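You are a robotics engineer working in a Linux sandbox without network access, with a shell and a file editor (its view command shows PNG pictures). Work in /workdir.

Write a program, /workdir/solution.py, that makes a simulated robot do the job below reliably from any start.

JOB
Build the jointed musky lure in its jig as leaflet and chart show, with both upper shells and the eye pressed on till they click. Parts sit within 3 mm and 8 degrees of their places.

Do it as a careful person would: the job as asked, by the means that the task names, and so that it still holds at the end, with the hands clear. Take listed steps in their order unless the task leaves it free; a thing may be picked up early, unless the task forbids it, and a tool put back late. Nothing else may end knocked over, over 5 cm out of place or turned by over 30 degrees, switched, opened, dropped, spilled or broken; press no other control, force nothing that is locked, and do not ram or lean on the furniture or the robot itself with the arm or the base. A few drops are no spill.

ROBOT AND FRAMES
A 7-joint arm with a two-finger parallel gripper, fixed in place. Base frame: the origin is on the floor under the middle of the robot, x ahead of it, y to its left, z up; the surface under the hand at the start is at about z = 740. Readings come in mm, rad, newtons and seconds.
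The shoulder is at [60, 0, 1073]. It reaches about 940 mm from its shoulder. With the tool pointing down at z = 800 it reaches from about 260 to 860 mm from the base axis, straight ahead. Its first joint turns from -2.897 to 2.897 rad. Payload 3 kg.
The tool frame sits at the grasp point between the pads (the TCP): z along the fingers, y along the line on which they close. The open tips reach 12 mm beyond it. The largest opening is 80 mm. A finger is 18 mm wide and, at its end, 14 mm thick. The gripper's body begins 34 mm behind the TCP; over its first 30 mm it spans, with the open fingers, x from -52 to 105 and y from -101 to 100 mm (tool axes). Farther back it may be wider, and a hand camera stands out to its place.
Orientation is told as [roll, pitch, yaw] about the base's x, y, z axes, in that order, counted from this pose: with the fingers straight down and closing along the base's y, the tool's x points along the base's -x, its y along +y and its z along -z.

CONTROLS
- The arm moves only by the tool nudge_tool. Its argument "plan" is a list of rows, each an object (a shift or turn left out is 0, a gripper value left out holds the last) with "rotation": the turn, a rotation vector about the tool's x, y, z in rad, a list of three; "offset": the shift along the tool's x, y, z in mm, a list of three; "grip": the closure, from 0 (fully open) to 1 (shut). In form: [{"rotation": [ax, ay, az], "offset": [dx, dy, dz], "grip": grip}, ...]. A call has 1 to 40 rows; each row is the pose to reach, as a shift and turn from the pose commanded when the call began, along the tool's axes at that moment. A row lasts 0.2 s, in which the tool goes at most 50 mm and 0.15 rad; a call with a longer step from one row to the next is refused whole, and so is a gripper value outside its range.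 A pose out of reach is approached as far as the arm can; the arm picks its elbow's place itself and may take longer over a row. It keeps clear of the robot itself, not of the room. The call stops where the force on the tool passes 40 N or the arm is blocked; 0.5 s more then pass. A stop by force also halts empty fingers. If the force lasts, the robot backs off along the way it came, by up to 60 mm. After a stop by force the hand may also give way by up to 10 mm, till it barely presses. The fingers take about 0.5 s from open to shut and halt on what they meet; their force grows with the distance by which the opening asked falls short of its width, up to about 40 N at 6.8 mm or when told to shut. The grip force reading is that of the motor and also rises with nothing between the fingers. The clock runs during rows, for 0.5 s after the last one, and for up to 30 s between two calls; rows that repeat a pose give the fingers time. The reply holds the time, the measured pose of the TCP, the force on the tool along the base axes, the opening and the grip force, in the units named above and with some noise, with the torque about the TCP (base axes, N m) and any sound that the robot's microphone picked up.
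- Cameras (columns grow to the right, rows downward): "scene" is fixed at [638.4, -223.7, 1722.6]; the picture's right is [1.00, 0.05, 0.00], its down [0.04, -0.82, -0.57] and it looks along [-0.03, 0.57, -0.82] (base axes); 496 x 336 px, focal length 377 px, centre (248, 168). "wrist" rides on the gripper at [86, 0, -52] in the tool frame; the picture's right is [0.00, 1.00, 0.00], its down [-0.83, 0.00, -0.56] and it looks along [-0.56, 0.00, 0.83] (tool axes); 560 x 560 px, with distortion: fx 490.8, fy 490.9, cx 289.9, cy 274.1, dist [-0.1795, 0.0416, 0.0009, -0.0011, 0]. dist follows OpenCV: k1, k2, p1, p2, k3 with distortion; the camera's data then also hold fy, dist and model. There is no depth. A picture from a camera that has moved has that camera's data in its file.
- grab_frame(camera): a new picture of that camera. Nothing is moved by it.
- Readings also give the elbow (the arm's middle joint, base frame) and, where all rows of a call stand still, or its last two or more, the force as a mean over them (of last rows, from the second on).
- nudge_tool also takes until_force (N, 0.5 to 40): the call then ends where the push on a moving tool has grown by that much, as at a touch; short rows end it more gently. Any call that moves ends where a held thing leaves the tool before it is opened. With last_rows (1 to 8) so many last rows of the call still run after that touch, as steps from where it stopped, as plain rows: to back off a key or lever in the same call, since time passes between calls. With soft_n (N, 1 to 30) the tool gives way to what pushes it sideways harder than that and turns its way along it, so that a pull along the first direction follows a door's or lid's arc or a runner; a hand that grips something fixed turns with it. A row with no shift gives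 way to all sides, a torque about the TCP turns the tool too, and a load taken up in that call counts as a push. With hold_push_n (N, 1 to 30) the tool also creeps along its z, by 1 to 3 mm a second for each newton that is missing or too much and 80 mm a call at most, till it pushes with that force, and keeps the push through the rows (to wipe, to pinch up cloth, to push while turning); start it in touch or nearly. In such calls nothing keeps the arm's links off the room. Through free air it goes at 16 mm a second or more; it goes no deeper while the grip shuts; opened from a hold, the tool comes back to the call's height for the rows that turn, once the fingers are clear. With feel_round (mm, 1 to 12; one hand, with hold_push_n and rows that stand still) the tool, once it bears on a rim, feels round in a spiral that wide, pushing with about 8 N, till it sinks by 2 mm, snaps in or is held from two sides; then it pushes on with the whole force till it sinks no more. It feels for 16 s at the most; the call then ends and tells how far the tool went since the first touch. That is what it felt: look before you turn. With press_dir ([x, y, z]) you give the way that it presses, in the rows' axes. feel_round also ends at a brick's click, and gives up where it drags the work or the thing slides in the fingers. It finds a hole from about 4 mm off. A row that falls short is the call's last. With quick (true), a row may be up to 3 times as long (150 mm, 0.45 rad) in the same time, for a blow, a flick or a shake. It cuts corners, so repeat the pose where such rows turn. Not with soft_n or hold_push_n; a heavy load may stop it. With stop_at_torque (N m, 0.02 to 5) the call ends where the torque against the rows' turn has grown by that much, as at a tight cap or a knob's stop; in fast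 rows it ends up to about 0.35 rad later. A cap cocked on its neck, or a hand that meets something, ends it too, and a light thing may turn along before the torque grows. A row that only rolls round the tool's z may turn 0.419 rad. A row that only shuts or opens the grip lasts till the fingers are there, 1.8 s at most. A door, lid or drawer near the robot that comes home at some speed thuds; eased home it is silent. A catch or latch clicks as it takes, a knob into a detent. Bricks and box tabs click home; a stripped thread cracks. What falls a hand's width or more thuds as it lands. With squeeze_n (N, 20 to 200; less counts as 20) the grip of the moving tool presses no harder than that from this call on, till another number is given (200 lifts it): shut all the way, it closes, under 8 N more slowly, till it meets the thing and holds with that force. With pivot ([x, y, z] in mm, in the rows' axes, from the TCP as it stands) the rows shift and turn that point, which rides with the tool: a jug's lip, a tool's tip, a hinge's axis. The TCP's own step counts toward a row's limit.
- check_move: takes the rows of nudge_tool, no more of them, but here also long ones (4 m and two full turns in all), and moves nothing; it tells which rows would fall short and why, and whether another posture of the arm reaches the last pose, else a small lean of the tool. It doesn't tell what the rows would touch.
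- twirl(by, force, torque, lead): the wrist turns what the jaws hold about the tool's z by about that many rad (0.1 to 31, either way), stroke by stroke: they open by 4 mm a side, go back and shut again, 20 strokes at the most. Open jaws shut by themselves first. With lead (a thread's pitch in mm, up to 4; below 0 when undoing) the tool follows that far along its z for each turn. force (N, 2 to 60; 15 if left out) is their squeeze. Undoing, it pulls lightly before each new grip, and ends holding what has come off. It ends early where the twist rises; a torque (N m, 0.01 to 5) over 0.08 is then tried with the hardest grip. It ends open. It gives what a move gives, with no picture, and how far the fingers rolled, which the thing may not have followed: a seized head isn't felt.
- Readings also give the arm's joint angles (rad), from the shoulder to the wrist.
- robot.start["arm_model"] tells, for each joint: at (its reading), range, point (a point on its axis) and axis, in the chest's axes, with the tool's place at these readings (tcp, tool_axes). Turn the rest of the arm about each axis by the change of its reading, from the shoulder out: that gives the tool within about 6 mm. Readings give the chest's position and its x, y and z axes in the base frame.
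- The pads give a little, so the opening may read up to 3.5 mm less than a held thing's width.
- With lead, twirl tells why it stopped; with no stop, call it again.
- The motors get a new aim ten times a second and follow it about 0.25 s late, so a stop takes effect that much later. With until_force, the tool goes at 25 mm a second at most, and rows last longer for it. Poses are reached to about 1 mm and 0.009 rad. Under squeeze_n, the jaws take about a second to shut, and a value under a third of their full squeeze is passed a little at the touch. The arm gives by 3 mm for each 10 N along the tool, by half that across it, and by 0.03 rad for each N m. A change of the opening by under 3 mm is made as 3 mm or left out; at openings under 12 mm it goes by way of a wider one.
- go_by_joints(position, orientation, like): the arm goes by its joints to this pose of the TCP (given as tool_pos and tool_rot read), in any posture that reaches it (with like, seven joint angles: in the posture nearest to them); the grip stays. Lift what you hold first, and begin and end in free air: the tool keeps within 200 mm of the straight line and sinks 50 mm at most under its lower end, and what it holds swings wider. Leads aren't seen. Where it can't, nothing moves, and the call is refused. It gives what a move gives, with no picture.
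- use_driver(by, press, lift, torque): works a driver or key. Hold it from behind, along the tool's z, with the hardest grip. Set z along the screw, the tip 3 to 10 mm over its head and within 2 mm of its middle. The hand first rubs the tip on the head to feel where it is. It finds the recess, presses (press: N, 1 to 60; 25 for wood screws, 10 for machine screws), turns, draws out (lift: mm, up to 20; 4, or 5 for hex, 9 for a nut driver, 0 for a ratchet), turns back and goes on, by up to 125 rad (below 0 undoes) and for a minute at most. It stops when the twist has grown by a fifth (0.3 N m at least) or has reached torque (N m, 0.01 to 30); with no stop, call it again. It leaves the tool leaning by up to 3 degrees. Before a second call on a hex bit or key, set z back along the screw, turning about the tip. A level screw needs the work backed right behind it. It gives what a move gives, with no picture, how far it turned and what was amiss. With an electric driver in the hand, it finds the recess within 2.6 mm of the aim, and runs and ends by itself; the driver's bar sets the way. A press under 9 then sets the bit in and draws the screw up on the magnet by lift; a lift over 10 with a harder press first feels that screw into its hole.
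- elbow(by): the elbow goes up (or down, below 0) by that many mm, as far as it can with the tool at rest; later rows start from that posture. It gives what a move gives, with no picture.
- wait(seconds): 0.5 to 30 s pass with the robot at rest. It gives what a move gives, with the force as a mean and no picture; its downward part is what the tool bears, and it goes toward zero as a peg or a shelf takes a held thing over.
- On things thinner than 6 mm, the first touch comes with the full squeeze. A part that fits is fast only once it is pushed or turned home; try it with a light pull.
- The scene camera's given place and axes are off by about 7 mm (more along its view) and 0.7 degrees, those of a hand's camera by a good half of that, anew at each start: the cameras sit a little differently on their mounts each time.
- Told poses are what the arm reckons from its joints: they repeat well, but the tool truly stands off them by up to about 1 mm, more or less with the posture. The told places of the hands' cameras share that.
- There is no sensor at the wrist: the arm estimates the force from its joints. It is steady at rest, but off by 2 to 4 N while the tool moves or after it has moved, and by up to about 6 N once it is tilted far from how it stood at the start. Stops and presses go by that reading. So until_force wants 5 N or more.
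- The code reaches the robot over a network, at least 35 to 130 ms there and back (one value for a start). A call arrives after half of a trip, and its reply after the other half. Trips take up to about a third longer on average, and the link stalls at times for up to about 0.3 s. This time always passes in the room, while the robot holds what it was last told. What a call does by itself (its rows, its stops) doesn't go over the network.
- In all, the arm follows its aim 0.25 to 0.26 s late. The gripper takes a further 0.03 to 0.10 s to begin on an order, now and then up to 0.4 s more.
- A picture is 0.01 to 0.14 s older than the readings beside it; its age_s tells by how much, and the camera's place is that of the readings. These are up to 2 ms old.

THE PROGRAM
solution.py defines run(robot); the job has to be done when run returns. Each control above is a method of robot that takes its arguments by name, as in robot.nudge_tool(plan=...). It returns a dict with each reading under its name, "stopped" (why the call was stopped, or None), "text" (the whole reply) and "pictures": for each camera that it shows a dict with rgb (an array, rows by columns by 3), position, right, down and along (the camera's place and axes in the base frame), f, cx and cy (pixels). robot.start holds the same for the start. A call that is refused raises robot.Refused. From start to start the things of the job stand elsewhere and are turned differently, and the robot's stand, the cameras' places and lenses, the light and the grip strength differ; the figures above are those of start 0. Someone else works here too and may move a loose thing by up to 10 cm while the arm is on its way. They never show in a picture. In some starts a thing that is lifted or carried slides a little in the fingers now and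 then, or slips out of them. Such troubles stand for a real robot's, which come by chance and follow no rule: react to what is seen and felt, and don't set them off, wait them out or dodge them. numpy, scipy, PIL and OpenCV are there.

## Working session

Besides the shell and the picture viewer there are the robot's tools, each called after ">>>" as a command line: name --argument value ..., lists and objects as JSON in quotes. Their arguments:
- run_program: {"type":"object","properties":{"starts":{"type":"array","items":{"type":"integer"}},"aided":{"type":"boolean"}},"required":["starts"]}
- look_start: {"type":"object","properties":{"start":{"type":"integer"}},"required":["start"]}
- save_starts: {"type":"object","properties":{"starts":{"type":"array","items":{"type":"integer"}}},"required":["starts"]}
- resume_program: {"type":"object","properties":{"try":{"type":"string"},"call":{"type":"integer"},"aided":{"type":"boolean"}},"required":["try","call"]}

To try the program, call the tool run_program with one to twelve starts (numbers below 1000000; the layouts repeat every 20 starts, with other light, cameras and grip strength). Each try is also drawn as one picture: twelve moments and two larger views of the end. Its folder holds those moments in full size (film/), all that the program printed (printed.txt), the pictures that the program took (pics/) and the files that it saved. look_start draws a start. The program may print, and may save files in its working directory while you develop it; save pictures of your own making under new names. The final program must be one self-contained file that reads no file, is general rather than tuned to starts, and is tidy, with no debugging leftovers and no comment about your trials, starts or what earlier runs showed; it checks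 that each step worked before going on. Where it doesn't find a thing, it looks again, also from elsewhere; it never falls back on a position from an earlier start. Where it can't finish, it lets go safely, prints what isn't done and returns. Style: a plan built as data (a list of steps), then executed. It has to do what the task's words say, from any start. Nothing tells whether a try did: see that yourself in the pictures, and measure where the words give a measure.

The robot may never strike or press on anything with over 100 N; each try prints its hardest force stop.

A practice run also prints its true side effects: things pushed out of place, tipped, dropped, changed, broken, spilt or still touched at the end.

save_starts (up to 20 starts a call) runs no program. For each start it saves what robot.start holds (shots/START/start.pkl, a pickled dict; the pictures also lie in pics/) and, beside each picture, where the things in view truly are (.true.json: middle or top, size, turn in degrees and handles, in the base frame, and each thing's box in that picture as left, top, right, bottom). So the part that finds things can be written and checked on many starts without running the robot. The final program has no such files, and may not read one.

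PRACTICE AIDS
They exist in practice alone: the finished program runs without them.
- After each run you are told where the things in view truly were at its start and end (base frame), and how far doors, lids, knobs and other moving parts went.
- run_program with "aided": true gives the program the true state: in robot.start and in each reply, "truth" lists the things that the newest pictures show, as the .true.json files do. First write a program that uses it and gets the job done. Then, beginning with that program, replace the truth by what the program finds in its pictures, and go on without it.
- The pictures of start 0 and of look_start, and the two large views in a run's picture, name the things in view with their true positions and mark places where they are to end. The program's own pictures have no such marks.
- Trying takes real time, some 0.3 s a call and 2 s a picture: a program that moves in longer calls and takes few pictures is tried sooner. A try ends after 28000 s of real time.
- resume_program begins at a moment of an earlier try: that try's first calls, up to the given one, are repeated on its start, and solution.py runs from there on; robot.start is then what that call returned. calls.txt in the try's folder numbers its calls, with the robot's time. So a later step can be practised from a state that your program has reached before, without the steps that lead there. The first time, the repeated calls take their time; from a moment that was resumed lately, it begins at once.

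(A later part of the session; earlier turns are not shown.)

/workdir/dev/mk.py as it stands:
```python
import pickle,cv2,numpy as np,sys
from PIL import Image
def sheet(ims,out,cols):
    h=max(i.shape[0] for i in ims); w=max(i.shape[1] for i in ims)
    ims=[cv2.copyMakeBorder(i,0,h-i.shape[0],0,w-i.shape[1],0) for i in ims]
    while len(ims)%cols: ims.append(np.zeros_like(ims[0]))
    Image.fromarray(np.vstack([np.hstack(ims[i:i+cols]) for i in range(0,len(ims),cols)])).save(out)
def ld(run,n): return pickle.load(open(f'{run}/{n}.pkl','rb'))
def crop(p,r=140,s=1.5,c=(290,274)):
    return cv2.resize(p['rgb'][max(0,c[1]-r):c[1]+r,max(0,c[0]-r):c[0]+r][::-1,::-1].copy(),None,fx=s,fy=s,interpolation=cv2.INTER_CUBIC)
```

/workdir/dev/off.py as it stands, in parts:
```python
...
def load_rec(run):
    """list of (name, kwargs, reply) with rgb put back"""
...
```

```bash
cd /workdir && sed -n 1,270p src/6_job.py
```

```text
# ---------------------------------------------------------------- the job

@dataclass
class Step:
    part: str
    holder: str           # what the part goes into or onto
    seat: np.ndarray      # the part's pose on the holder
    entry: float          # how far above its seat the part first meets the holder
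    click: bool = False
    covers: bool = False  # whether the part hides its holder from the camera
    slotted: bool = False  # whether it goes in only where the lip's tang meets a slot


def pocket(pockets, index, yaw=0.0):
    return level(*pockets[index][:2], SEAM - POCKET_DEPTH, yaw)


PLAN = [
    Step('lower tail shell', 'jig', level(-93), 14, covers=True),
    Step('lower head shell', 'jig', level(58), 14, covers=True),
    Step('joint link', 'lower head shell', pocket(HEAD_POCKETS, 0) @ level(-19), POCKET_DEPTH),
    Step('rattle chamber', 'lower head shell', pocket(HEAD_POCKETS, 1), POCKET_DEPTH),
    Step('small slug', 'lower tail shell', pocket(TAIL_POCKETS, 2), POCKET_DEPTH),
    Step('large slug', 'lower head shell', pocket(HEAD_POCKETS, 2), POCKET_DEPTH),
    Step('wire hanger', 'lower tail shell', pocket(TAIL_POCKETS, 0, PI), POCKET_DEPTH),
    Step('wire hanger', 'lower tail shell', pocket(TAIL_POCKETS, 1, -PI / 2), POCKET_DEPTH),
    Step('wire hanger', 'lower head shell', pocket(HEAD_POCKETS, 3, -PI / 2), POCKET_DEPTH),
    Step('wire hanger', 'lower head shell', pocket(HEAD_POCKETS, 4), POCKET_DEPTH),
    Step('diving lip', 'lower head shell', level(46.5, -32.8), 12, slotted=True),
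    Step('upper tail shell', 'lower tail shell', level(z=SEAM), 8, click=True, covers=True),
    Step('upper head shell', 'lower head shell', level(z=SEAM), 8, click=True, covers=True, slotted=True),
    Step('glass eye', 'upper head shell', level(*EYE_SEAT), 4, click=True),
]

SEATED = {'joint link': link(POCKET_DEPTH), 'wire hanger': hanger(POCKET_DEPTH),
          'rattle chamber': cylinder(8.5, POCKET_DEPTH), 'small slug': cylinder(7.5, POCKET_DEPTH),
          'large slug': cylinder(10, POCKET_DEPTH)}

LOOK = 55.0           # how far the hand stands back from a grasp for a close look
RELEASE = 6.0         # by how much the fingers open to let go
CLEAR = 0.42          # the least quality of a fit in a close look
cheapest = itemgetter(0)


def play(part, shift, turn):
    """The shift and turn that a part can have between the fingers."""
    return ((0, shift), 0) if part == 'diving lip' else (shift, 0 if part in ROUND_PARTS else turn)


class Unfinished(Exception):
    """The job can't go on."""


class Builder:
    def __init__(self, robot):
        self.arm = Arm(robot)
        scene = robot.start['pictures']['scene']
        eye, along = np.array(scene['position']), np.array(scene['along'])
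        self.middle = bearing(eye + along * (TABLE - eye[2]) / along[2])
        self.colour = self.chart = None
        self.built = []          # the jig and what has been set in
        self.loose = []          # what lies on the table
        self.walls = NO_POINTS
        self.held = None         # the part in the hand, with its pose in the tool frame

    # ---- moving

    def obstacles(self, *without):
        return np.vstack([solid([t for t in self.built + self.loose if t not in without]), self.walls])

    def travel(self, goal, opening=None):
        """Goes to a pose, as low as what lies on the way allows, and round the boards."""
        start, end = coordinates(self.arm.tool), coordinates(goal)
        wide = max(self.arm.opening, opening or 0)
        for radius in (np.inf, 760, 700, 640, 580, 500):
            inner = [np.r_[c[0], min(c[1], radius), c[2:]] for c in (start, end)]
            way = np.vstack([np.linspace(start, inner[0], 6), np.linspace(*inner, 40), np.linspace(inner[1], end, 6)])
            way[:, 2] = np.maximum(way[:, 2], self.cruising_heights(way, wide))
            poses = [from_coordinates(c) for c in way]
            if all(stretch(T) < STRETCH_LIMIT + 2 and clearance(T, wide, near(self.walls, T, 230)) > 0 for T in poses):
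                break
        if not self.arm.route([start, *way, end], 26 if self.held else 42, opening):
            raise Trouble('the move was stopped')
        if norm(self.arm.tool[:3, 3] - goal[:3, 3]) > 12 or angle_between(self.arm.tool, goal) > 0.06:
            self.arm.change_posture(raised(goal, 60))
            self.arm.line(goal)

    def cruising_heights(self, way, opening):
        """For each point of a way, the height at which hand and load pass over everything."""
        fingers = [box(-9, 9, -opening / 2 - 14, opening / 2 + 14, 0, TIP)] + (self.held.bodies() if self.held else [])
        points = solid(self.built + self.loose)
        places = np.array([polar(*c[:3])[:2] for c in way])
        distance = norm(places[:, None] - points[None, :, :2], axis=2)
        heights = []
        for carried in (np.vstack(fingers), HAND_CORNERS):
            reach = norm(carried[:, :2], axis=1).max() + 12
            tops = (points[:, 2] - 0.8 * np.maximum(distance - reach, 0)).max(1, initial=TABLE + (6 if self.held else 25))
            heights.append(tops + [10 - (carried @ from_coordinates(c)[2, :3]).min() for c in way])
        return np.maximum(*heights)

    def overview(self, point, height=275):
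        """A picture of a place from above, with the fingers out of the way."""
        azimuth, radius = bearing(point), norm(point[:2] - SHOULDER[:2])
        pitch = 0.3
        T = tool_pose(polar(azimuth, np.clip(radius - 25 - 0.3 * height, 330, 680), TABLE + height - 65), azimuth, pitch)
        self.travel(T, 80)
        return self.arm.snap()

    def side_view(self, T):
        """A picture of the lip's face."""
        azimuth, radius = coordinates(T)[:2]
        options = [(tool_pose(polar(azimuth, radius - back, T[2, 3] + 95), yaw_of(T) + turn + half), back / 20 + abs(turn))
                   for back in (0, 30, 60, 90) for turn in (0, 0.5, -0.5) for half in (0, PI)]
        self.travel(min(options, key=lambda o: o[1] + cost_of(o[0], 80, near(self.walls, o[0])))[0], 80)
        return self.arm.snap()

    def look_round(self, point):
        """Pictures of a place from four sides, as far apart as the arm's reach and the boards allow."""
        back = pose(-apply(self.arm.rig.told, [0, 0, 215]))
        poses = [tool_pose(point, bearing(point) + turn, pitch, roll) @ back
                 for turn in ALL_ROUND[::2] for pitch in (0.05, 0.35, 0.6, -0.2) for roll in (0, 0.4, -0.4)]
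        costs = np.array([cost_of(T, 80, near(self.walls, T, 230)) + 4 * (1 - abs(T[2, 2])) for T in poses])
        sights = np.array([(T @ self.arm.rig.told)[:3, 2] for T in poses])
        costs[sights[:, 2] > -0.7] = np.inf
        chosen = []
        for _ in range(4):
            spacing = norm(sights[:, None] - sights[chosen], axis=2).min(1, initial=0.8)
            chosen.append(np.argmin(costs - 8 * spacing))
        views = []
        for T in sorted((poses[i] for i in set(chosen) if costs[i] < np.inf), key=lambda T: coordinates(T)[5]):
            self.travel(T, 80)
            views.append(self.arm.snap())
        return views

    def sweep(self, half_angle, count, radius=430):
        views = []
        azimuths = self.middle + np.linspace(-half_angle, half_angle, count)
        for azimuth in azimuths[::-1] if bearing(self.arm.tool[:3, 3]) > self.middle else azimuths:
            self.travel(tool_pose(polar(azimuth, radius, TABLE + 275), azimuth), 80)
            views.append(self.arm.snap())
        return views

    # ---- learning the table

    def survey(self):
        """Finds the jig, calibrates the camera on it, and notes parts and boards."""
        for half_angle, count, radius in ((0.9, 7, 430), (1.4, 9, 520)):
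            views = self.sweep(half_angle, count, radius)
            self.colour = table_chroma(views)
            jig = find_jig(Chart(views, self.colour), views)
            if jig:
                break
        else:
            raise Trouble('the jig is not to be seen')
        self.built = [jig]
        self.calibrate(jig, facing(views, jig.pose, 3))
        self.built.append(Thing('tabs', jig.pose))
        self.chart = self.take_stock(views)
        self.walls = find_walls(self.chart, views, self.built + self.loose)

    def calibrate(self, jig, far_views):
        """Fits the camera's mounting error and the jig's pose to pictures from all four sides."""
        rig, views = self.arm.rig, []
        for turn in (-PI / 2, 0, PI / 2, PI):
            yaw = bearing(jig.pose[:3, 3]) + turn
            aim = apply(jig.pose, [0, -10, 0]) + 30 * np.array([np.cos(yaw), np.sin(yaw), 0])
            self.travel(tool_pose(aim, yaw, 0.1) @ pose(-apply(rig.told, [0, 0, 225])), 80)
            views.append(self.arm.snap())
        self.arm.learn_mount()
        views += far_views
        spread = np.array([15, 15, 0.03, 3, 3, 3, 0.01, 0.01, 0.01])

        def to_camera(x, view):
            return inv(view.camera @ pose(x[3:6], x[6:])) @ jig.pose @ level(x[0], x[1], 0, x[2])

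        def accept(x):
            rig.correction, jig.pose = rig.correction @ pose(x[3:6], x[6:]), jig.pose @ level(x[0], x[1], 0, x[2])

        marks = rectangle(-80, 80, *JIG_BOARD[2:], 0)
        seen = [v.project(apply(track([v], jig.shape, jig.pose, 24, 0.05)[0], marks)) for v in views]
        accept(least_squares(lambda x: np.r_[np.ravel([v.pixels(apply(to_camera(x, v), marks)) - s
                                                       for v, s in zip(views, seen)]) / 3, x / spread],
                             np.zeros(9), x_scale=spread, loss='soft_l1').x)
        x, jig.quality, _ = fit([(v, v.cover(), jig.shape, to_camera) for v in views], spread, (12, 8, 5, 3, 2, 1.5))
        accept(x)
        dbg('calibrated', jig.quality, jig.pose[:2, 3], np.degrees(yaw_of(jig.pose)), rig.correction[:3, 3], np.degrees(Rotation.from_matrix(rig.correction[:3, :3]).as_rotvec()), rig.told[:3, 3], self.arm.bias)  #dbg

    def take_stock(self, views):
        """Replaces what is known of the table, as far as the views show it."""
        chart = Chart(views, self.colour)
        found = find_big(chart, views, self.built)
        kept = [t for t in self.loose if chart.shows(t) < 0.95 and t.name not in [f.name for f in found]]
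        found += find_small(chart, views, self.built + found + [t for t in kept if 'shell' in t.name or 'block' in t.name])
        self.loose = found + [t for t in kept if all(gap(t, f) > 1 for f in found)]
        dbg('stock', [(t.name, t.pose[:2, 3].round(), round(t.quality, 2)) for t in found])  #dbg
        return chart

    def candidates(self, part):
        found = sorted((t for t in self.loose if t.part == part), key=lambda t: -t.quality)
        return found[:4 if part == 'wire hanger' else 1]

    def search(self, part, point=None):
        """Looks for a part: where it was last, then over the whole table, from more and more places."""
        known = len(self.candidates(part))
        if point is not None:
            self.take_stock([self.overview(point)])
        for half_angle, count, radius in ((0.9, 7, 430), (1.1, 9, 600), (1.4, 8, 340)):
            if len(self.candidates(part)) > known:
                return
            self.take_stock(self.sweep(half_angle, count, radius))
        if not self.candidates(part):
            raise Unfinished(f'the {part} is not to be seen')

    # ---- taking a part

    def holder(self, name):
        return next(t for t in self.built if t.name == name)

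    def place_of(self, step):
        if step.part == 'joint link':
            return joining(self.holder('lower tail shell').pose @ pocket(TAIL_POCKETS, 3),
                           self.holder('lower head shell').pose @ pocket(HEAD_POCKETS, 0))
        return self.holder(step.holder).pose @ step.seat

    def placing(self, step, tool, width):
        """The cost and the part's turn for setting it in with the tool standing so on it."""
        place = self.place_of(step)
        points = NO_POINTS if step.click else near(solid(self.built), place, 70)
        turns = ALL_ROUND if step.part in ROUND_PARTS else [0, PI] if step.part == 'joint link' else [0]
        return min((cost_of(place @ level(yaw=turn) @ tool, width + RELEASE, points), turn) for turn in turns)

    def options(self, thing, grasps, *ignored):
        points = near(self.obstacles(thing, *ignored), thing.pose, 260)
        costed = [(g.cost + cost_of(thing.pose @ g.tool, g.opening, points), thing, g) for g in grasps(thing.part)]
        return [option for option in costed if option[0] < np.inf]

    def choose(self, step, things):
        """The best thing to take and the grasp on it: to set it in, to fetch it, or to clear the way to it."""
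        options = [o for t in things if t.part == step.part for o in self.options(t, direct_grasps)]
        options = sorted(options, key=cheapest)[:1 if step.part in ROUND_PARTS else None]
        options = [(cost + self.placing(step, g.tool, g.width)[0], t, g) for cost, t, g in options]
        options = [o for o in options if o[0] < np.inf] or [o for t in things for o in self.options(t, fetching_grasps)]
        for other in sorted(self.loose, key=lambda t: apart(t.pose, things[0].pose))[1:4]:
            if not options and other.name in HOLDS and any(self.options(things[0], g, other) for g in (direct_grasps, fetching_grasps)):
                options = self.options(other, fetching_grasps)
        if not options:
            raise Trouble(f'there is no room to take the {step.part}')
        best = min(options, key=cheapest)  #dbg
        dbg('choose', best[1].name, best[1].pose[:2, 3], 'cost', best[0], 'direct', best[2].direct, 'open', best[2].opening, np.degrees(coordinates(best[1].pose @ best[2].tool)[3:]))  #dbg
        return min(options, key=cheapest)[1:]

    def hiding(self, thing):
        """The bodies that may stand in front of a thing, or right behind it."""
        return [b for t in self.built[2:] + self.loose if t is not thing and apart(t.pose, thing.pose) < 150 for b in t.bodies()]

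    def approach(self, step):
        """Ends above a part that two looks in a row have shown at the same place."""
        thing = None
        self.arm.lift_elbow()
        for _ in range(8):
            if not self.candidates(step.part):
                self.search(step.part)
            last, (thing, grasp) = thing, self.choose(step, [thing] if thing else self.candidates(step.part))
            if thing.part == 'diving lip' and not last:
                views = [self.side_view(thing.pose)]
                flipped = thing.pose @ inv(LIP_IN_BLOCK) @ level(yaw=PI) @ LIP_IN_BLOCK
                seen = best_fit(views, [(thing.name, thing.pose), (thing.name, flipped)], 5, 0.1)
            else:
                self.travel(thing.pose @ grasp.tool @ pose((0, 0, -LOOK)), max(grasp.opening, 36))
                turn = 0 if thing.part in ROUND_PARTS else 0.06 if 'shell' in thing.part else 0.2
```

```bash
cd /workdir && sed -n 270,520p src/6_job.py
```

```text
                turn = 0 if thing.part in ROUND_PARTS else 0.06 if 'shell' in thing.part else 0.2
                seen = best_fit([self.arm.snap()], [(thing.name, thing.pose)], 6, turn, self.hiding(thing))
            dbg('look', thing.name, seen.quality, 'moved', (seen.pose - thing.pose)[:2, 3], np.degrees(wrap(yaw_of(seen.pose) - yaw_of(thing.pose))), dbg_truth(thing.part, seen.pose))  #dbg
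            if seen.quality < CLEAR:
                self.loose.remove(thing)
                self.search(thing.part, thing.pose[:3, 3])
                thing = None
                continue
            steady = apart(seen.pose, thing.pose) < 3.5 and angle_between(seen.pose, thing.pose) < 0.2
            thing.pose = seen.pose
            if steady and (last or thing.part != 'diving lip'):
                return thing, grasp
        raise Trouble(f'the {step.part} does not lie still')

    def grip(self, thing, grasp):
        """Takes the part, sees how it sits in the fingers, and lifts it."""
        arm, goal = self.arm, thing.pose @ grasp.tool
        arm.line(goal @ pose((0, 0, -32)), opening=grasp.opening)
        arm.line(goal @ pose((0, 0, -20)), goal, step=5, until_force=10)
        if norm((arm.tool - goal)[:3, 3]) > 3:
            raise Trouble('the fingers met something')
        arm.open(0)
        guess = arm.tool @ inv(grasp.tool)
        askew = 0 if grasp.direct or 'shell' not in thing.part else abs(guess[:3, 0] @ arm.tool[:3, 1])
        seen = best_fit([arm.snap()], [(thing.part, level(*guess[:2, 3], thing.pose[2, 3], yaw_of(guess)))],
                        *play(thing.part, 3 + 25 * askew, 0.06 + 1.2 * askew))
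        dbg('shut', arm.opening, grasp.width, seen.quality, (inv(arm.tool) @ (seen.pose - guess))[:3, 3], np.degrees(wrap(yaw_of(seen.pose) - yaw_of(guess))), dbg_truth(thing.part, seen.pose))  #dbg
        if not max(1.5, grasp.width * (1 - askew) - 3.7) < arm.opening < grasp.width + 1.5 or seen.quality < FAINT:
            arm.open(grasp.opening)
            raise Trouble(f'the {thing.part} is not in the fingers')
        if thing.name == 'block with lip':
            self.loose.append(Thing('block', thing.pose @ inv(LIP_IN_BLOCK)))
        self.loose.remove(thing)
        self.held, self.width = Thing(thing.part, inv(arm.tool) @ seen.pose, seen.quality), arm.opening + PADS_GIVE
        if not arm.line(raised(arm.tool, 20), step=7):
            raise Trouble('the lift was stopped')

    def free_spot(self, shunned):
        """A pose on the bare table for the held part, with room to take it again, far from the shunned things."""
        points, own = self.obstacles(), solid([Thing(self.held.name, np.eye(4))])[::4]
        tree, now = cKDTree(points[:, :2]), self.arm.tool @ self.held.pose
        bare = cv2.distanceTransform(cv2.medianBlur(self.chart.table.astype(np.uint8), 15), cv2.DIST_L2, 3) * self.chart.cell

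        def cost(spot):
            flat = apply(spot, own)
            room = min(tree.query(flat[:, :2])[0].min(), lookup(bare, self.chart.cells(flat)).min() + 5)
            if room < 12 or any(apart(spot, t.pose) < 220 for t in shunned):
                return np.inf
            return (cost_of(spot @ inv(self.held.pose), self.width + RELEASE, near(points, spot))
                    + max(0, 40 - room) / 5 + apart(spot, now) / 80 + angle_between(spot, now) / 3)

        return min((level(*polar(self.middle + turn, radius, TABLE), yaw_of(now) + yaw) for radius in range(420, 730, 30)
                    for turn in np.linspace(-0.8, 0.8, 25) for yaw in ALL_ROUND[::4]), key=cost)

    def set_down(self, shunned=()):
        spot = self.free_spot(shunned)
        goal = spot @ inv(self.held.pose)
        self.travel(raised(goal, 20))
        self.arm.line(raised(goal, -3), step=3, until_force=7)
        self.loose.append(Thing(self.held.name, spot))
        self.release()

    def release(self):
        self.held = None
        self.arm.open(self.width + RELEASE)
        self.arm.line(self.arm.tool @ pose((0, 0, -LOOK)), step=12)

    # ---- setting a part in

    def set_in(self, step):
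        """Brings the held part to its place, lowers it till it sits, and lets go."""
        arm, held = self.arm, self.held
        turn = level(yaw=self.placing(step, inv(held.pose), self.width)[1])
        self.travel(raised(self.place_of(step) @ turn @ inv(held.pose), step.entry + 20))
        self.aim(step, arm.snap())
        place = self.place_of(step)
        if step.part == 'diving lip':
            self.lower(step, place @ level(y=-4) @ inv(held.pose))
            self.slide_home(place[:3, 1])
        else:
            self.lower(step, place @ turn @ inv(held.pose))
        if step.click:
            self.push()
        self.built.append(Thing(step.part, place @ turn))
        self.release()

    def lower(self, step, goal):
        """Lowers the held part into its seat: where it catches, a little to either side, and then by feel."""
        arm, lengthwise = self.arm, self.built[0].pose[:3, 0]

        def proud():
            dbg('proud', (arm.tool - goal)[2, 3], ((arm.tool - goal)[:3, 3] @ self.built[0].pose[:3, :2]))  #dbg
            return (arm.tool - goal)[2, 3] > max(3.2, step.entry / 2)

        arm.line(raised(goal, step.entry + 4), step=5, until_force=9)
        for shift in (0, 0.7, -0.7, 1.4, -1.4, 0) if step.slotted else (0,):
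            aimed = pose(shift * lengthwise) @ goal
            arm.line(raised(aimed, step.entry + 3), raised(aimed, -8), step=2, until_force=15 if step.click else 9)
            if not proud():
                return
        arm.follow([arm.tool] * 2, hold_push_n=10, feel_round=2.5 if step.click else 4, press_dir=(-arm.tool[2, :3]).tolist())
        arm.relax()
        if proud():
            raise Trouble(f'the {step.part} does not go in')

    def slide_home(self, inward):
        """Slides the held lip along its slot to the end, and eases it off that."""
        arm = self.arm
        start = arm.tool
        arm.line(raised(pose(11 * inward) @ start, 0.5), step=0.6, until_force=7)
        dbg('slid home', (arm.tool - start)[:3, 3] @ inward)  #dbg
        arm.line(pose(-0.8 * inward) @ arm.tool)

    def aim(self, step, view):
        """Renews the poses of the held part and of its holder from a picture of both."""
        held = self.held
        guess = view.tool @ held.pose
        if step.part != 'diving lip':
            T, quality = track([view], held.shape, guess, *play(step.part, 7 if step.covers else 3, 0.08))
            dbg('in hand', quality, held.quality, (inv(view.tool) @ (T - guess))[:3, 3], np.degrees(wrap(yaw_of(T) - yaw_of(guess))), dbg_truth(step.part, T))  #dbg
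            moved = apart(T, guess) > 1 or angle_between(T, guess) > 0.07
            if quality < 0.6 * held.quality or moved and not (step.covers and quality > 0.8 * held.quality):
                raise Trouble(f'the {step.part} has slid in the fingers')
            held.pose = inv(view.tool) @ T
        if not step.covers:
            for name in {step.holder, 'lower tail shell' if step.part == 'joint link' else step.holder}:
                self.refit(self.holder(name), view, [apply(view.tool, b) for b in held.bodies()])

    def refit(self, shell, view, hidden=()):
        above = [b for t in self.built[2:] if t is not shell and t.pose[2, 3] >= shell.pose[2, 3] - 1
                 for b in (SEATED[t.name].at(t.pose).bodies if t.name in SEATED else t.bodies())]
        T, quality = track([view], shell.shape, shell.pose, 2, 0.015, above + list(hidden))
        dbg('refit', shell.name, quality, (T - shell.pose)[:2, 3], np.degrees(wrap(yaw_of(T) - yaw_of(shell.pose))), dbg_truth(shell.name, T))  #dbg
        if quality > CLEAR:
            shell.pose = T

    def measure(self, step, thing, view):
        """How far a part lies from its place, and how well its outline fits there."""
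        if not step.covers:
            self.refit(self.holder(step.holder), view)
        place = self.place_of(step)
        shape, turn = SEATED.get(step.part, thing.shape), 0.03 if step.covers else 0.15
        T, quality = track([view], shape, level(*place[:3, 3], yaw_of(thing.pose)), 4, 0 if step.part in ROUND_PARTS else turn)
        dbg('check', step.part, quality, (inv(place) @ T)[:2, 3], np.degrees(wrap(yaw_of(T) - yaw_of(thing.pose))), dbg_truth(step.part, T))  #dbg
        if quality > FAINT:
            thing.pose = T
        return apart(T, place), quality

    def check(self, step):
        """Sees that the last part sits in its place; one that stands askew in its pocket is pressed straight."""
        thing, look = self.built[-1], self.arm.tool
        off, quality = self.measure(step, thing, self.side_view(thing.pose) if step.part == 'diving lip' else self.arm.snap())
        if step.part in SEATED and (off > 1.9 or quality < 0.46):
            for x in (-19, 19) if step.part == 'joint link' else (0,):
                self.touch(apply(self.place_of(step), [x, 0, 16]))
            self.arm.line(look, opening=40)
            off, quality = self.measure(step, thing, self.arm.snap())
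        if quality < CLEAR or off > 2.5:
            off, quality = self.measure(step, thing, self.overview(thing.pose[:3, 3], 220))
        if quality < FAINT or off > 2.5:
            self.built.pop()
            if quality > CLEAR:
                self.loose.append(thing)
            raise Trouble(f'the {step.part} does not sit in its place')

    def touch(self, point, press=False):
        """Puts the shut fingers on a point from above, and presses if asked."""
        top = tool_pose(point + [0, 0, TIP], yaw_of(self.arm.tool) + PI)
        self.arm.line(raised(top, 25), opening=0)
        self.arm.line(raised(top, 8), raised(top, -4), step=3, until_force=9)
        if press:
            self.push()
        self.arm.line(raised(top, 25))

    def push(self):
        """Presses down, harder each time, till there is a click."""
        for force, pace in ((22, 1.5), (36, 1.5)):
            if self.arm.clicks == self.clicks:
                self.arm.line(raised(self.arm.tool, -force * GIVE[2] - 5), step=pace, until_force=force)
                self.arm.relax()

    def press_home(self, step):
        """Presses on a part that has not clicked in the fingers."""
        thing = self.built[-1]
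        for x in (0, 25, -25) if step.covers else (0, 0):
            if self.arm.clicks == self.clicks:
                self.touch(apply(thing.pose, [x, 0, thing.shape.bodies[0][:, 2].max()]), press=True)
        if self.arm.clicks == self.clicks:
            raise Unfinished(f'the {step.part} does not click')

    # ---- the steps

    def carry_out(self, step):
        for _ in range(8):
            try:
                self.clicks = self.arm.clicks
                thing, grasp = self.approach(step)
                self.grip(thing, grasp)
                if not grasp.direct:
                    self.set_down(self.candidates(step.part)[:1] if thing.part != step.part else ())
                    continue
                self.set_in(step)
                self.check(step)
                if step.click:
                    self.press_home(step)
                return
            except Trouble as trouble:
                print(f'Trying again: {trouble}.')
                dbg('TROUBLE', trouble)  #dbg
                self.recover()
        raise Unfinished(f'the {step.part} could not be set in')

    def recover(self):
        """Frees the hand, and looks at what lies where the trouble was."""
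        arm = self.arm
        point = arm.tool[:3, 3]
        if self.held and arm.opening < 0.4 * self.width:
            self.held = None
        arm.line(raised(arm.tool, 25), step=8)
        if self.held:
            self.set_down()
        else:
            self.take_stock([self.overview(point)])

    def withdraw(self):
        if self.held:
            self.set_down()
        self.overview(self.built[0].pose[:3, 3] if self.built else self.arm.tool[:3, 3])


def run(robot):
    builder, todo = Builder(robot), list(PLAN)
    try:
        builder.survey()
        while todo:
            dbg('=====', todo[0].part)  #dbg
            builder.carry_out(todo[0])
            todo.pop(0)
    except (Trouble, Unfinished, robot.Refused) as reason:
        print(f"Stopped: {reason}. Not done: {', '.join(step.part for step in todo)}.")
    try:
        builder.withdraw()
    except (Trouble, robot.Refused) as reason:
        print(f'The hand could not be withdrawn: {reason}.')
    if not todo:
        print('The lure is built.')
```

```bash
cd /workdir && for f in dev/dbg.py dev/off.py dev/drops.py dev/t28.py dev/exp3.py dev/lg.sh dev/rel.py dev/events.py; do echo "=== $f"; cat $f; done; ls runs; df -h . | tail -1
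```

```text
=== dev/dbg.py


# ---- development only
import pickle, time
np.set_printoptions(suppress=True, precision=2, linewidth=250)
LOG = [None]; REC = []; CLOCK = [0, 0]
def dbg(*a):
    a = [round(x, 2) if isinstance(x, (float, np.floating)) else x for x in a]
    print(f'[{len(REC)} {CLOCK[0]:.0f}s]', *a, file=LOG[0], flush=True)
STD = ('clock','tool_pos','tool_rot','ft_force','moment','gripper_width','grip_force','joint angles','elbow','chest position','chest axes','stops so far','mean force')
def dbg_move(arm, goal):
    L = arm.reply; CLOCK[0] = L['clock']
    extra = [l[:150] for l in L['text'].split('\n') if l.split(':')[0] not in STD and not l.startswith(('joints allow', 'truth'))]
    dbg('    mv', arm.tool[:3, 3].round(1), 'err', (arm.tool - goal)[:3, 3].round(1), 'F', L['ft_force'], 'w', L['gripper_width'], 'q', L['joint angles'][2], L['joint angles'][6], *extra)
TRUTH = [None]
def dbg_truth(name, T):
    name = {'small slug': 'small ballast slug', 'large slug': 'large ballast slug'}.get(name, name)
    c = [t for t in TRUTH[0] or [] if t['name'] == name]
    if not c: return ''
    p = apply(T, [12.3 if name == 'wire hanger' else 0, 0, 0])
    t = min(c, key=lambda t: norm(p[:2] - t['centre'][:2]))
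    return f"| true {(p - t['centre'])[:2].round(1)} dz {p[2] - t['foot_top_z'][0]:.1f} dyaw {np.degrees(wrap(yaw_of(T) - np.radians(t['yaw']))):.0f} tilt {t['tilt']}"
class Recorder:
    def __init__(s, r): s.r = r; s.start = r.start; s.Refused = r.Refused; s.f = open('rec.pkl', 'wb'); s.save('start', {}, r.start)
    def save(s, n, k, L):
        L = dict(L); TRUTH[0] = L.get('truth') or (None if L.get('pictures') else TRUTH[0])
        if 'pictures' in L: L['pictures'] = {c: {a: b for a, b in p.items() if a != 'rgb'} for c, p in L['pictures'].items()}
        pickle.dump((n, k, L), s.f); s.f.flush()
    def __getattr__(s, n):
        def call(**k):
            L = getattr(s.r, n)(**k); REC.append(1); s.save(n, k, L); return L
        return call
_run = globals().get('run')
def run(robot):
    LOG[0] = open('log.txt', 'w')
    globals().get('dev_run', _run)(Recorder(robot))
_survey = Builder.survey
def _saving_survey(b):
    _survey(b); pickle.dump((b.arm.rig.told, b.arm.rig.correction, b.arm.bias, b.colour, b.built[0].pose), open('rig.pkl', 'wb'))
Builder.survey = _saving_survey
=== dev/off.py
"""offline helpers"""
import sys,pickle,json,glob,os,time; sys.path.insert(0,'/workdir/dev')
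os.system('cd /workdir; cat src/[0-9]*.py > dev/sol.py')
from sol import *
from mk import sheet, ld
np.set_printoptions(suppress=True,precision=2,linewidth=200)
def told(p):
    A=np.array([p['right'],p['down'],p['along']],float).T
    u,_,vt=np.linalg.svd(A); T=np.eye(4); T[:3,:3]=u@vt; T[:3,3]=p['position']; return T
M0=np.eye(4); M0[:3,:3]=np.array([[0,1,0],[-.827,0,-.5622],[-.5622,0,.827]]).T; M0[:3,3]=[86.6,0,-52.3]
x15=pickle.load(open('/workdir/dev/cal15.pkl','rb')); C15=pose(x15[6:9],x15[9:12])
def mkview(p,corr=np.eye(4),w=None):
    r=Rig(); r.told=M0; r.correction=corr
    return View(p,r,p.get('w',80) if w is None else w)
def draw(v,items,s=2,pad=25,mask=None,crop=True,gap=3):
    im=cv2.resize(np.clip(v.image*1.25,0,255).astype(np.uint8),None,fx=s,fy=s,interpolation=cv2.INTER_CUBIC); al=[]
    mask=v.cover() if mask is None else mask
    for sh,T in items:
        P,_=v.outline(sh,inv(v.camera)@T,mask,gap); px=v.project(apply(T,P)); al.append(px)
        for p in ((px+.5)*s-.5).round().astype(int): cv2.circle(im,tuple(map(int,p)),0 if s<3 else 1,(0,255,255),-1)
    al=np.vstack(al) if al else []
    if crop and len(al):
        lo=(np.clip(al.min(0)-pad,0,559)*s).astype(int); hi=(np.clip(al.max(0)+pad,0,559)*s).astype(int); im=im[lo[1]:hi[1],lo[0]:hi[0]]
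    return im[::-1,::-1].copy()
NAME={'small ballast slug':'small slug','large ballast slug':'large slug','slotted block':'block'}
def tpose(t):
    n=NAME.get(t['name'],t['name']); T=level(*t['centre'][:2],t['foot_top_z'][0],np.radians(t['yaw']))
    if n=='wire hanger': T=T@level(-12.3)
    return n,T

def load_rec(run):
    """list of (name, kwargs, reply) with rgb put back"""
    out=[]; f=open(f'{run}/rec.pkl','rb')
    while True:
        try: out.append(pickle.load(f))
        except (EOFError,pickle.UnpicklingError): break
    pics=sorted(glob.glob(f'{run}/pics/*_wrist.png')); k=0
    for n,kw,L in out:
        if 'wrist' in (L.get('pictures') or {}):
            if k<len(pics): L['pictures']['wrist']['path']=pics[k]
            k+=1
    return out
def rgb(p):
    if 'rgb' not in p: p['rgb']=cv2.imread(p['path'])[...,::-1].copy()
    return p
class Replay:
    """plays back a recorded run, as long as the calls are the same"""
    class Refused(Exception): pass
    def __init__(s,run):
        s.rec=load_rec(run); s.i=0; s.start=s.rec[0][2]; rgb(s.start['pictures']['wrist'])
    def __getattr__(s,n):
        def call(**k):
            s.i+=1; m,_,L=s.rec[s.i]; assert m==n,(s.i,m,n)
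            if 'wrist' in (L.get('pictures') or {}) and n=='grab_frame': rgb(L['pictures']['wrist'])
            return L
        return call
import sol as _sol
_sol.dbg=lambda *a: None; _sol.dbg_move=lambda *a: None; _sol.dbg_truth=lambda *a: ""
class Run:
    """views of a recorded run, with its calibration"""
    def __init__(s,name):
        s.dir=f'/workdir/runs/{name}'; s.rec=load_rec(s.dir); f=f'{s.dir}/rig.pkl'
        if not os.path.exists(f):
            b=Builder(Replay(s.dir)); b.survey(); pickle.dump((b.arm.rig.told,b.arm.rig.correction,b.arm.bias,b.colour,b.built[0].pose),open(f,'wb'))
        s.rig=Rig(); s.rig.told,s.rig.correction,s.bias,s.colour,s.jig=pickle.load(open(f,'rb'))
    def view(s,i):
        w=[L['gripper_width'] for n,k,L in s.rec[:i+1] if 'gripper_width' in L][-1]
        return View(rgb(s.rec[i][2]['pictures']['wrist']),s.rig,w)
    def truth(s,i,name):
        return [tpose(t)[1] for t in s.rec[i][2]['truth'] if tpose(t)[0]==name]
def show(ims,cols):
    if os.path.exists('/workdir/dev/a.png'): os.remove('/workdir/dev/a.png')
    sheet(ims,'/workdir/dev/a.png',cols)
=== dev/drops.py
import sys; sys.path.insert(0,'/workdir/dev')
from off import *
def drops(runs=('015_start1','015_start4','015_start7','015_start8')):
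    for run in runs:
        R=Run(run); f=open(R.dir+'/drops.pkl','rb'); earlier=[]
        while True:
            try: part,guess,a,b,known=pickle.load(f)
            except EOFError: break
            idx=[i for i in range(a+1,b+1) if R.rec[i][0]=='grab_frame']
            ts={}
            for i in idx:
                for t in R.rec[i][2].get('truth') or []:
                    ts[(tpose(t)[0],tuple(np.round(np.array(t['centre'])/8)))]=t
            yield run,R,part,guess,idx,[Thing(*k) for k in known],list(ts.values())
if __name__=='__main__':
    ims=[]
    for run,R,part,guess,idx,known,ts in drops():
        if part==sys.argv[1]:
            for i in idx[1:]: ims.append(rgb(R.rec[i][2]['pictures']['wrist'])['rgb'][::-1,::-1][60:500,60:500].copy())
    show(ims,4)
=== dev/t28.py
import sys; sys.path.insert(0,'/workdir/dev')
from drops import *
ims=[]; sel=sys.argv[1:] 
for n,(run,R,part,guess,idx,known,ts) in enumerate(drops()):
    if sel and str(n) not in sel and not any(a in part for a in sel if not a.isdigit()): continue
    views=[R.view(i) for i in idx]
    t0=time.time(); H=Hunt(views[1:],part,R.colour,known); th=H.find(guess)
    c=apply(th.pose,[12.3,0,8] if part=='wire hanger' else th.shape.middle+[0,0,2*(part=='upper head shell')])
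    cand=[t for t in ts if tpose(t)[0]==part]; t=min(cand,key=lambda t:norm(c-t['centre'])) if cand else {'centre':c*0,'tilt':0}
    print(n,run[9:],part,'q %.2f col %.2f'%(th.quality,H.colour((th.pose@pose(th.shape.middle if part!='joint link' else [19,0,8]))[None])[0]),'err',(c-t['centre']).round(1),'tilt %.0f'%np.degrees(tilt_of(th.pose)),t['tilt'],'off guess %.0f'%norm((c-guess[:3,3])[:2]),'%.0fs'%(time.time()-t0),flush=True)
    if sel: ims+=[cv2.resize(draw(v,[(th.shape,th.pose)],s=3,pad=35),(330,330)) for v in views[1:5]]
if sel: show(ims,4)
=== dev/exp3.py

def dev_run(robot):
    """drops parts on purpose and looks round; then feels the hand's profile"""
    b = Builder(robot); b.survey(); arm = b.arm
    rng = np.random.default_rng(int(abs(b.built[0].pose[0, 3]) * 100))
    mode = {0: 0, 1: 1, 2: 2, 3: 2}[int(os.environ.get('MODE', MODES.get(round(robot.start['pictures']['scene']['position'][0]), rng.integers(3))))]
    keep = [[0], [0, 1], [0, 1, 2, 3, 4, 6, 8]][mode]
    dbg('mode', mode)
    for i in keep:
        b.carry_out(PLAN[i])
    b.placing = lambda *a: (0, 0)
    drops = open('drops.pkl', 'wb')
    for i in rng.permutation([i for i in range(14) if i not in keep]):
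        step = PLAN[i]
        try:
            dbg('===== drop', step.part)
            thing, grasp = b.approach(step); origin = thing.pose; b.grip(thing, grasp)
            seat = b.built[0].pose @ level(rng.uniform(-150, 150), rng.uniform(-20, 20), 9 + step.entry + 20, rng.uniform(-1, 1))
            goal = raised(arm.tool, 0); goal[:3, 3] += seat[:3, 3] - (arm.tool @ b.held.pose)[:3, 3]
            goal = tool_pose(goal[:3, 3], bearing(goal[:3, 3]) + coordinates(arm.tool)[5])
            away = origin[:3, 3] - seat[:3, 3]; away[2] = 0; away /= norm(away)
            at = pose(away * rng.uniform(10, 75) * (1.6 if 'shell' in step.part else 1)) @ goal
            b.travel(pose(away * 60) @ at)
            rows = [pose(away * d) @ at for d in (50, 30, 5, -20, -40, -50)]
            plan = [{'offset': T[:3, 3].tolist(), 'rotation': Rotation.from_matrix(T[:3, :3]).as_rotvec().tolist()} for T in inv(arm.tool) @ np.array(rows)]
            plan[2]['grip'] = float(np.clip(1 - (b.width + 12) / 80, 0, 1))
            arm.take(robot.nudge_tool(plan=plan))
            guess = arm.tool @ b.held.pose; b.held = None
            guess[:3, 3] += 35 * away; guess[2, 3] = TABLE + 8
            arm.line(raised(arm.tool, 40))
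            n = len(REC); b.overview(guess[:3, 3]); b.look_round(guess[:3, 3] + [0, 0, 10])
            pickle.dump((step.part, guess, n, len(REC), [(t.name, t.pose) for t in b.built + b.loose]), drops); drops.flush()
            dbg('dropped', step.part, guess[:2, 3], [(t['centre'], t['tilt']) for t in TRUTH[0] if t['name'].replace(' ballast', '') == step.part])
        except (Trouble, Unfinished) as e:
            dbg('TROUBLE', e)
            if b.held: arm.open(60); b.held = None
            arm.line(raised(arm.tool, 40))
import os
MODES = {}
=== dev/lg.sh
#!/bin/sh
# dev/lg.sh run [from [to]] : log without moves
grep -v '  mv \|  snap \| stock ' runs/$1/log.txt | sed 's/  */ /g; s/\[ /[/g; s/ \]/]/g' | awk -F'[][ ]' -v a=${2:-0} -v b=${3:-99999} '$2>=a && $2<=b' | cut -c1-170
=== dev/rel.py
"""truth of built parts relative to their seats, from the newest truth of each in an aided run: python3 dev/rel.py RUN [call]"""
import sys; sys.path.insert(0,'/workdir/dev')
from off import *
def rel(truth):
    T={}
    for t in truth: T.setdefault(tpose(t)[0],[]).append(t)
    out=[]
    for st in PLAN[2:]:
        h='lower head shell' if 'head' in st.holder else st.holder
        if st.holder not in T or st.part not in T: continue
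        H=tpose(T[st.holder][0])[1]; P=H@st.seat
        c=apply(P,[12.3 if st.part=='wire hanger' else 0,0,0])
        t=min(T[st.part],key=lambda t:norm(c[:2]-t['centre'][:2]))
        d=(np.array(t['centre'][:2])-c[:2])@P[:2,:2]
        if norm(d)>15: continue
        dy=0 if st.part in ROUND_PARTS else (t['yaw']-np.degrees(yaw_of(P))+90)%180-90
        out.append(f"{st.part.split()[-1][:4]}({d[0]:.0f},{d[1]:.0f},z{t['centre'][2]:.0f}"+(f",y{dy:.0f}" if abs(dy)>=1 else '')+(f",T{t['tilt']}" if t['tilt'] else '')+')')
    return ' '.join(out)
if __name__=='__main__':
    rec=load_rec('/workdir/runs/'+sys.argv[1])
    idx=[int(a) for a in sys.argv[2:]] or [max(i for i,r in enumerate(rec) if r[2].get('truth'))]
    for i in idx: print(i,rel(rec[i][2]['truth']))
=== dev/events.py
"""slides and slips in aided runs"""
import sys,re; sys.path.insert(0,'/workdir/dev')
from off import *
tot=0;T_=0
for run in sorted(sum((glob.glob('/workdir/runs/'+a+'*') for a in sys.argv[1:]),[])):
    rec=load_rec(run); txt=open(run+'/log.txt').read(); n=0; out=[]
    for m in re.finditer(r'\[(\d+) \d+s\] shut',txt):
        i=int(m.group(1)); ref=None
        for j in range(i,min(i+14,len(rec))):
            nm,k,L=rec[j]
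            if nm!='nudge_tool': continue
            if k['plan'][0].get('grip',1)<1: break
            r,p,y=L['tool_rot']; M=tool_pose(L['tool_pos'],y,p,r); ts=L.get('truth') or []
            if ref is None:
                ts=[t for t in ts if t['name'] not in('slotted block','leaflet','lure chart')]
                if not ts: break
                t=min(ts,key=lambda t:norm(np.array(t['centre'])-M[:3,3])); name=t['name']; t0=rec[j-2][2]['clock']
                if norm(np.array(t['centre'])-M[:3,3])>45: break
                ref=(apply(inv(M),t['centre']),t['yaw']-np.degrees(y),t['tilt']); n+=1; continue
            ts=[t for t in ts if t['name']==name]
            if not ts: continue
            t=min(ts,key=lambda t:norm(np.array(t['centre'])-M[:3,3]))
            if 'until_force' in k and 'left' not in str(L['stopped']): break
            now=(apply(inv(M),t['centre']),t['yaw']-np.degrees(y),t['tilt']); d=now[0]-ref[0]; dy=(now[1]-ref[1]+180)%360-180
            if 'left' in str(L['stopped']):
                out.append(f"   {j} SLIP {name} after {L['clock']-t0:.0f}s -> {t['centre']} tilt {t['tilt']} foot {t['foot_top_z']} tool {np.round(L['tool_pos'])}"); break
            if norm(d)>1.9 or abs(dy)>2.5 or abs(now[2]-ref[2])>2:
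                out.append(f"   {j} slide {name} after {L['clock']-t0:.0f}s d {d.round(1)} yaw {dy:.0f} tilt {ref[2]}->{now[2]}"); ref=now
    print(run.split('/')[-1],'carries',n); 
    if out: print('\n'.join(out))
002_start0
003_start15
004_start15
005_start15
006_start0
006_start1
006_start2
006_start3
006_start4
006_start5
006_start6
006_start7
006_start8
006_start9
007_start15
008_start15
009_start15
010_start12
010_start16
010_start17
010_start3
011_start0
011_start16
011_start17
011_start3
012_start0
012_start1
012_start16
012_start2
013_start10
013_start11
013_start12
013_start13
013_start14
013_start3
013_start4
013_start5
013_start6
013_start7
013_start8
013_start9
014_start8
015_start1
015_start4
015_start7
015_start8
/dev/vda        252G  3.1G   79G   4% /
```

View /workdir/start0/pics/000_scene.png

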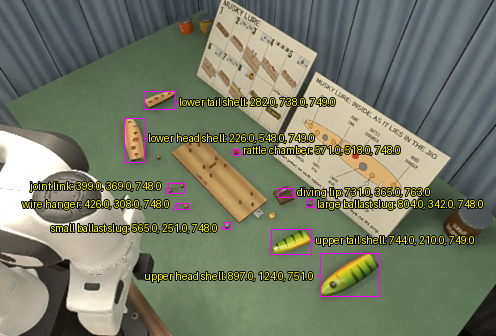

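```bash
cd /workdir && python3 dev/events.py 011 012 013 2>&1 | cut -c1-190; for r in runs/013*; do echo $r; tail -3 $r/printed.txt | cut -c1-200; done
```

```text
011_start0 carries 1
011_start16 carries 1
011_start17 carries 10
011_start3 carries 21
   327 slide joint link after 6s d [0.4 0.5 0.8] yaw -5 tilt 0->0
   374 SLIP small ballast slug after 4s -> [586.0, 263.0, 748.0] tilt 0 foot [740.0, 756.0] tool [574. 305. 799.]
   474 SLIP wire hanger after 4s -> [489.0, 540.0, 751.0] tilt 11 foot [740.0, 763.0] tool [515. 524. 801.]
   510 slide wire hanger after 6s d [-0.6 -0.7  1.9] yaw 4 tilt 3->1
   626 SLIP upper head shell after 5s -> [680.0, 120.0, 751.0] tilt 0 foot [740.0, 762.0] tool [650. 105. 778.]
   663 slide upper head shell after 5s d [-2.2  0.3  0.6] yaw 1 tilt 0->0
012_start0 carries 18
   45 slide lower head shell after 8s d [-4.2 -0.9 -0.1] yaw 1 tilt 0->0
   201 slide upper tail shell after 6s d [-5.8 -0.3  1.1] yaw -1 tilt 0->1
   235 SLIP upper head shell after 4s -> [863.0, 99.0, 751.0] tilt 0 foot [740.0, 762.0] tool [806.  38. 776.]
   246 slide upper head shell after 6s d [1.  0.4 4.3] yaw -0 tilt 0->1
012_start1 carries 15
012_start16 carries 15
012_start2 carries 16
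   161 slide wire hanger after 8s d [-1.5 -1.2 -0.3] yaw -0 tilt 0->1
   175 SLIP wire hanger after 3s -> [468.0, 387.0, 751.0] tilt 11 foot [739.0, 762.0] tool [485. 390. 804.]
   265 slide upper tail shell after 6s d [ 2.1 -0.8 -0.6] yaw 0 tilt 0->0
013_start10 carries 19
   128 slide wire hanger after 7s d [ 1.  -0.   0.8] yaw 5 tilt 1->0
013_start11 carries 2
   44 slide lower head shell after 10s d [-2.8 -0.9 -0.4] yaw -0 tilt 0->0
   47 SLIP lower head shell after 15s -> [611.0, 248.0, 757.0] tilt 32 foot [730.0, 783.0] tool [615. 230. 794.]
013_start12 carries 16
   97 slide small ballast slug after 6s d [-1.3  0.4  1.4] yaw -3 tilt 0->0
   153 slide wire hanger after 10s d [ 1.1 -1.7 -0. ] yaw 0 tilt 0->0
013_start13 carries 13
   30 SLIP lower tail shell after 4s -> [376.0, 650.0, 749.0] tilt 0 foot [740.0, 758.0] tool [388. 638. 781.]
   174 slide wire hanger after 11s d [-0.4 -0.2  3.2] yaw -2 tilt 1->4
   216 SLIP wire hanger after 6s -> [534.0, 511.0, 746.0] tilt 16 foot [733.0, 758.0] tool [556. 486. 804.]
013_start14 carries 0
013_start3 carries 17
   35 slide lower tail shell after 7s d [ 2.1  0.2 -0.4] yaw -0 tilt 0->1
013_start4 carries 9
   48 slide lower head shell after 6s d [ 4.2  0.2 -0.1] yaw -0 tilt 0->1
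   120 SLIP large ballast slug after 3s -> [578.0, 570.0, 748.0] tilt 0 foot [740.0, 756.0] tool [577. 533. 789.]
   131 slide large ballast slug after 5s d [0.3 0.8 1.5] yaw -4 tilt 0->0
   145 SLIP large ballast slug after 4s -> [504.0, 369.0, 762.0] tilt 90 foot [749.0, 776.0] tool [549. 388. 811.]
013_start5 carries 14
   58 slide joint link after 8s d [-0.3 -2.3  0.3] yaw -0 tilt 0->0
   114 slide wire hanger after 6s d [-1.9 -0.3  1.9] yaw -0 tilt 0->2
   128 slide wire hanger after 8s d [-2.1 -1.2  1.3] yaw -0 tilt 0->1
   200 slide diving lip after 5s d [1.2 0.3 4.3] yaw -0 tilt 1->3
013_start6 carries 0
013_start7 carries 12
013_start8 carries 16
013_start9 carries 0
runs/013_start10
Trying again: the wire hanger has slid in the fingers.
Trying again: the diving lip does not sit in its place.
Stopped: the diving lip could not be set in. Not done: diving lip, upper tail shell, upper head shell, glass eye.
runs/013_start11
Trying again: the lower head shell has slid in the fingers.
Stopped: the move was stopped. Not done: lower head shell, joint link, rattle chamber, small slug, large slug, wire hanger, wire hanger, wire hanger, wire hanger, diving lip, upper tail shell, upper h
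runs/013_start12
Trying again: the diving lip does not sit in its place.
The lure is built.
runs/013_start13
Trying again: there is no room to take the wire hanger.
Trying again: there is no room to take the wire hanger.
Stopped: the wire hanger could not be set in. Not done: wire hanger, diving lip, upper tail shell, upper head shell, glass eye.
runs/013_start14
runs/013_start3
The lure is built.
runs/013_start4
Trying again: the large slug has slid in the fingers.
Trying again: the move was stopped.
Stopped: it found no way there; nothing moved. Not done: large slug, wire hanger, wire hanger, wire hanger, wire hanger, diving lip, upper tail shell, upper head shell, glass eye.
runs/013_start5
Trying again: the diving lip is not in the fingers.
Trying again: the diving lip is not in the fingers.
Stopped: the diving lip could not be set in. Not done: diving lip, upper tail shell, upper head shell, glass eye.
runs/013_start6
runs/013_start7
Trying again: the diving lip is not in the fingers.
Trying again: the diving lip is not in the fingers.
Stopped: the diving lip could not be set in. Not done: diving lip, upper tail shell, upper head shell, glass eye.
runs/013_start8
The lure is built.
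runs/013_start9
```

```bash
cd /workdir && cat > dev/clicks.py <<'E'
import sys; sys.path.insert(0,'/workdir/dev')
from off import *
for run in sorted(sum((glob.glob('/workdir/runs/'+a+'*') for a in sys.argv[1:]),[])):
    if not os.path.exists(run+'/rec.pkl'): continue
    rec=load_rec(run); out=[]
    for i,(n,k,L) in enumerate(rec):
        h=str(L.get('heard',''))
        if 'snap' in h or 'click' in h:
            out.append(f"{i}:{n[:5]} uf={k.get('until_force')} hp={k.get('hold_push_n')} F={L['ft_force'][2]:.0f} z={L['tool_pos'][2]:.0f}")
    if out: print(run.split('/')[-1],' | '.join(out))
E
python3 dev/clicks.py 011 012 013; grep -h "hardest" runs/01[123]*/printed.txt | head; ls runs/013_start3; python3 - <<'E'
import sys; sys.path.insert(0,'/workdir/dev')
from off import *
rec=load_rec('/workdir/runs/013_start3')
print([k for k in rec[2][2]], rec[2][0]); print(rec[2][2]['text'][:600])
E
```

```text
011_start3 563:nudge uf=25 hp=None F=2 z=800 | 674:nudge uf=38 hp=None F=0 z=800 | 687:nudge uf=25 hp=None F=3 z=803
012_start0 226:nudge uf=25 hp=None F=4 z=801 | 270:nudge uf=25 hp=None F=3 z=801 | 283:nudge uf=25 hp=None F=5 z=803
012_start1 253:nudge uf=None hp=10 F=-1 z=785 | 274:nudge uf=25 hp=None F=2 z=801 | 288:nudge uf=25 hp=None F=1 z=802
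012_start2 269:nudge uf=None hp=10 F=2 z=786 | 284:nudge uf=None hp=10 F=2 z=785 | 299:nudge uf=25 hp=None F=4 z=803
013_start12 229:nudge uf=15 hp=None F=2 z=785 | 244:nudge uf=None hp=10 F=1 z=784 | 259:nudge uf=22 hp=None F=5 z=801
013_start3 252:nudge uf=None hp=10 F=0 z=784 | 279:nudge uf=22 hp=None F=20 z=783 | 295:nudge uf=22 hp=None F=20 z=802
013_start8 218:nudge uf=None hp=None F=11 z=785 | 234:nudge uf=22 hp=None F=2 z=785 | 260:nudge uf=22 hp=None F=22 z=804
calls.txt
film
film.png
log.txt
pics
printed.txt
rec.pkl
rig.pkl
solution.py
['stopped', 'text', 'taken', 'truth', 'pictures'] grab_frame
taken
```

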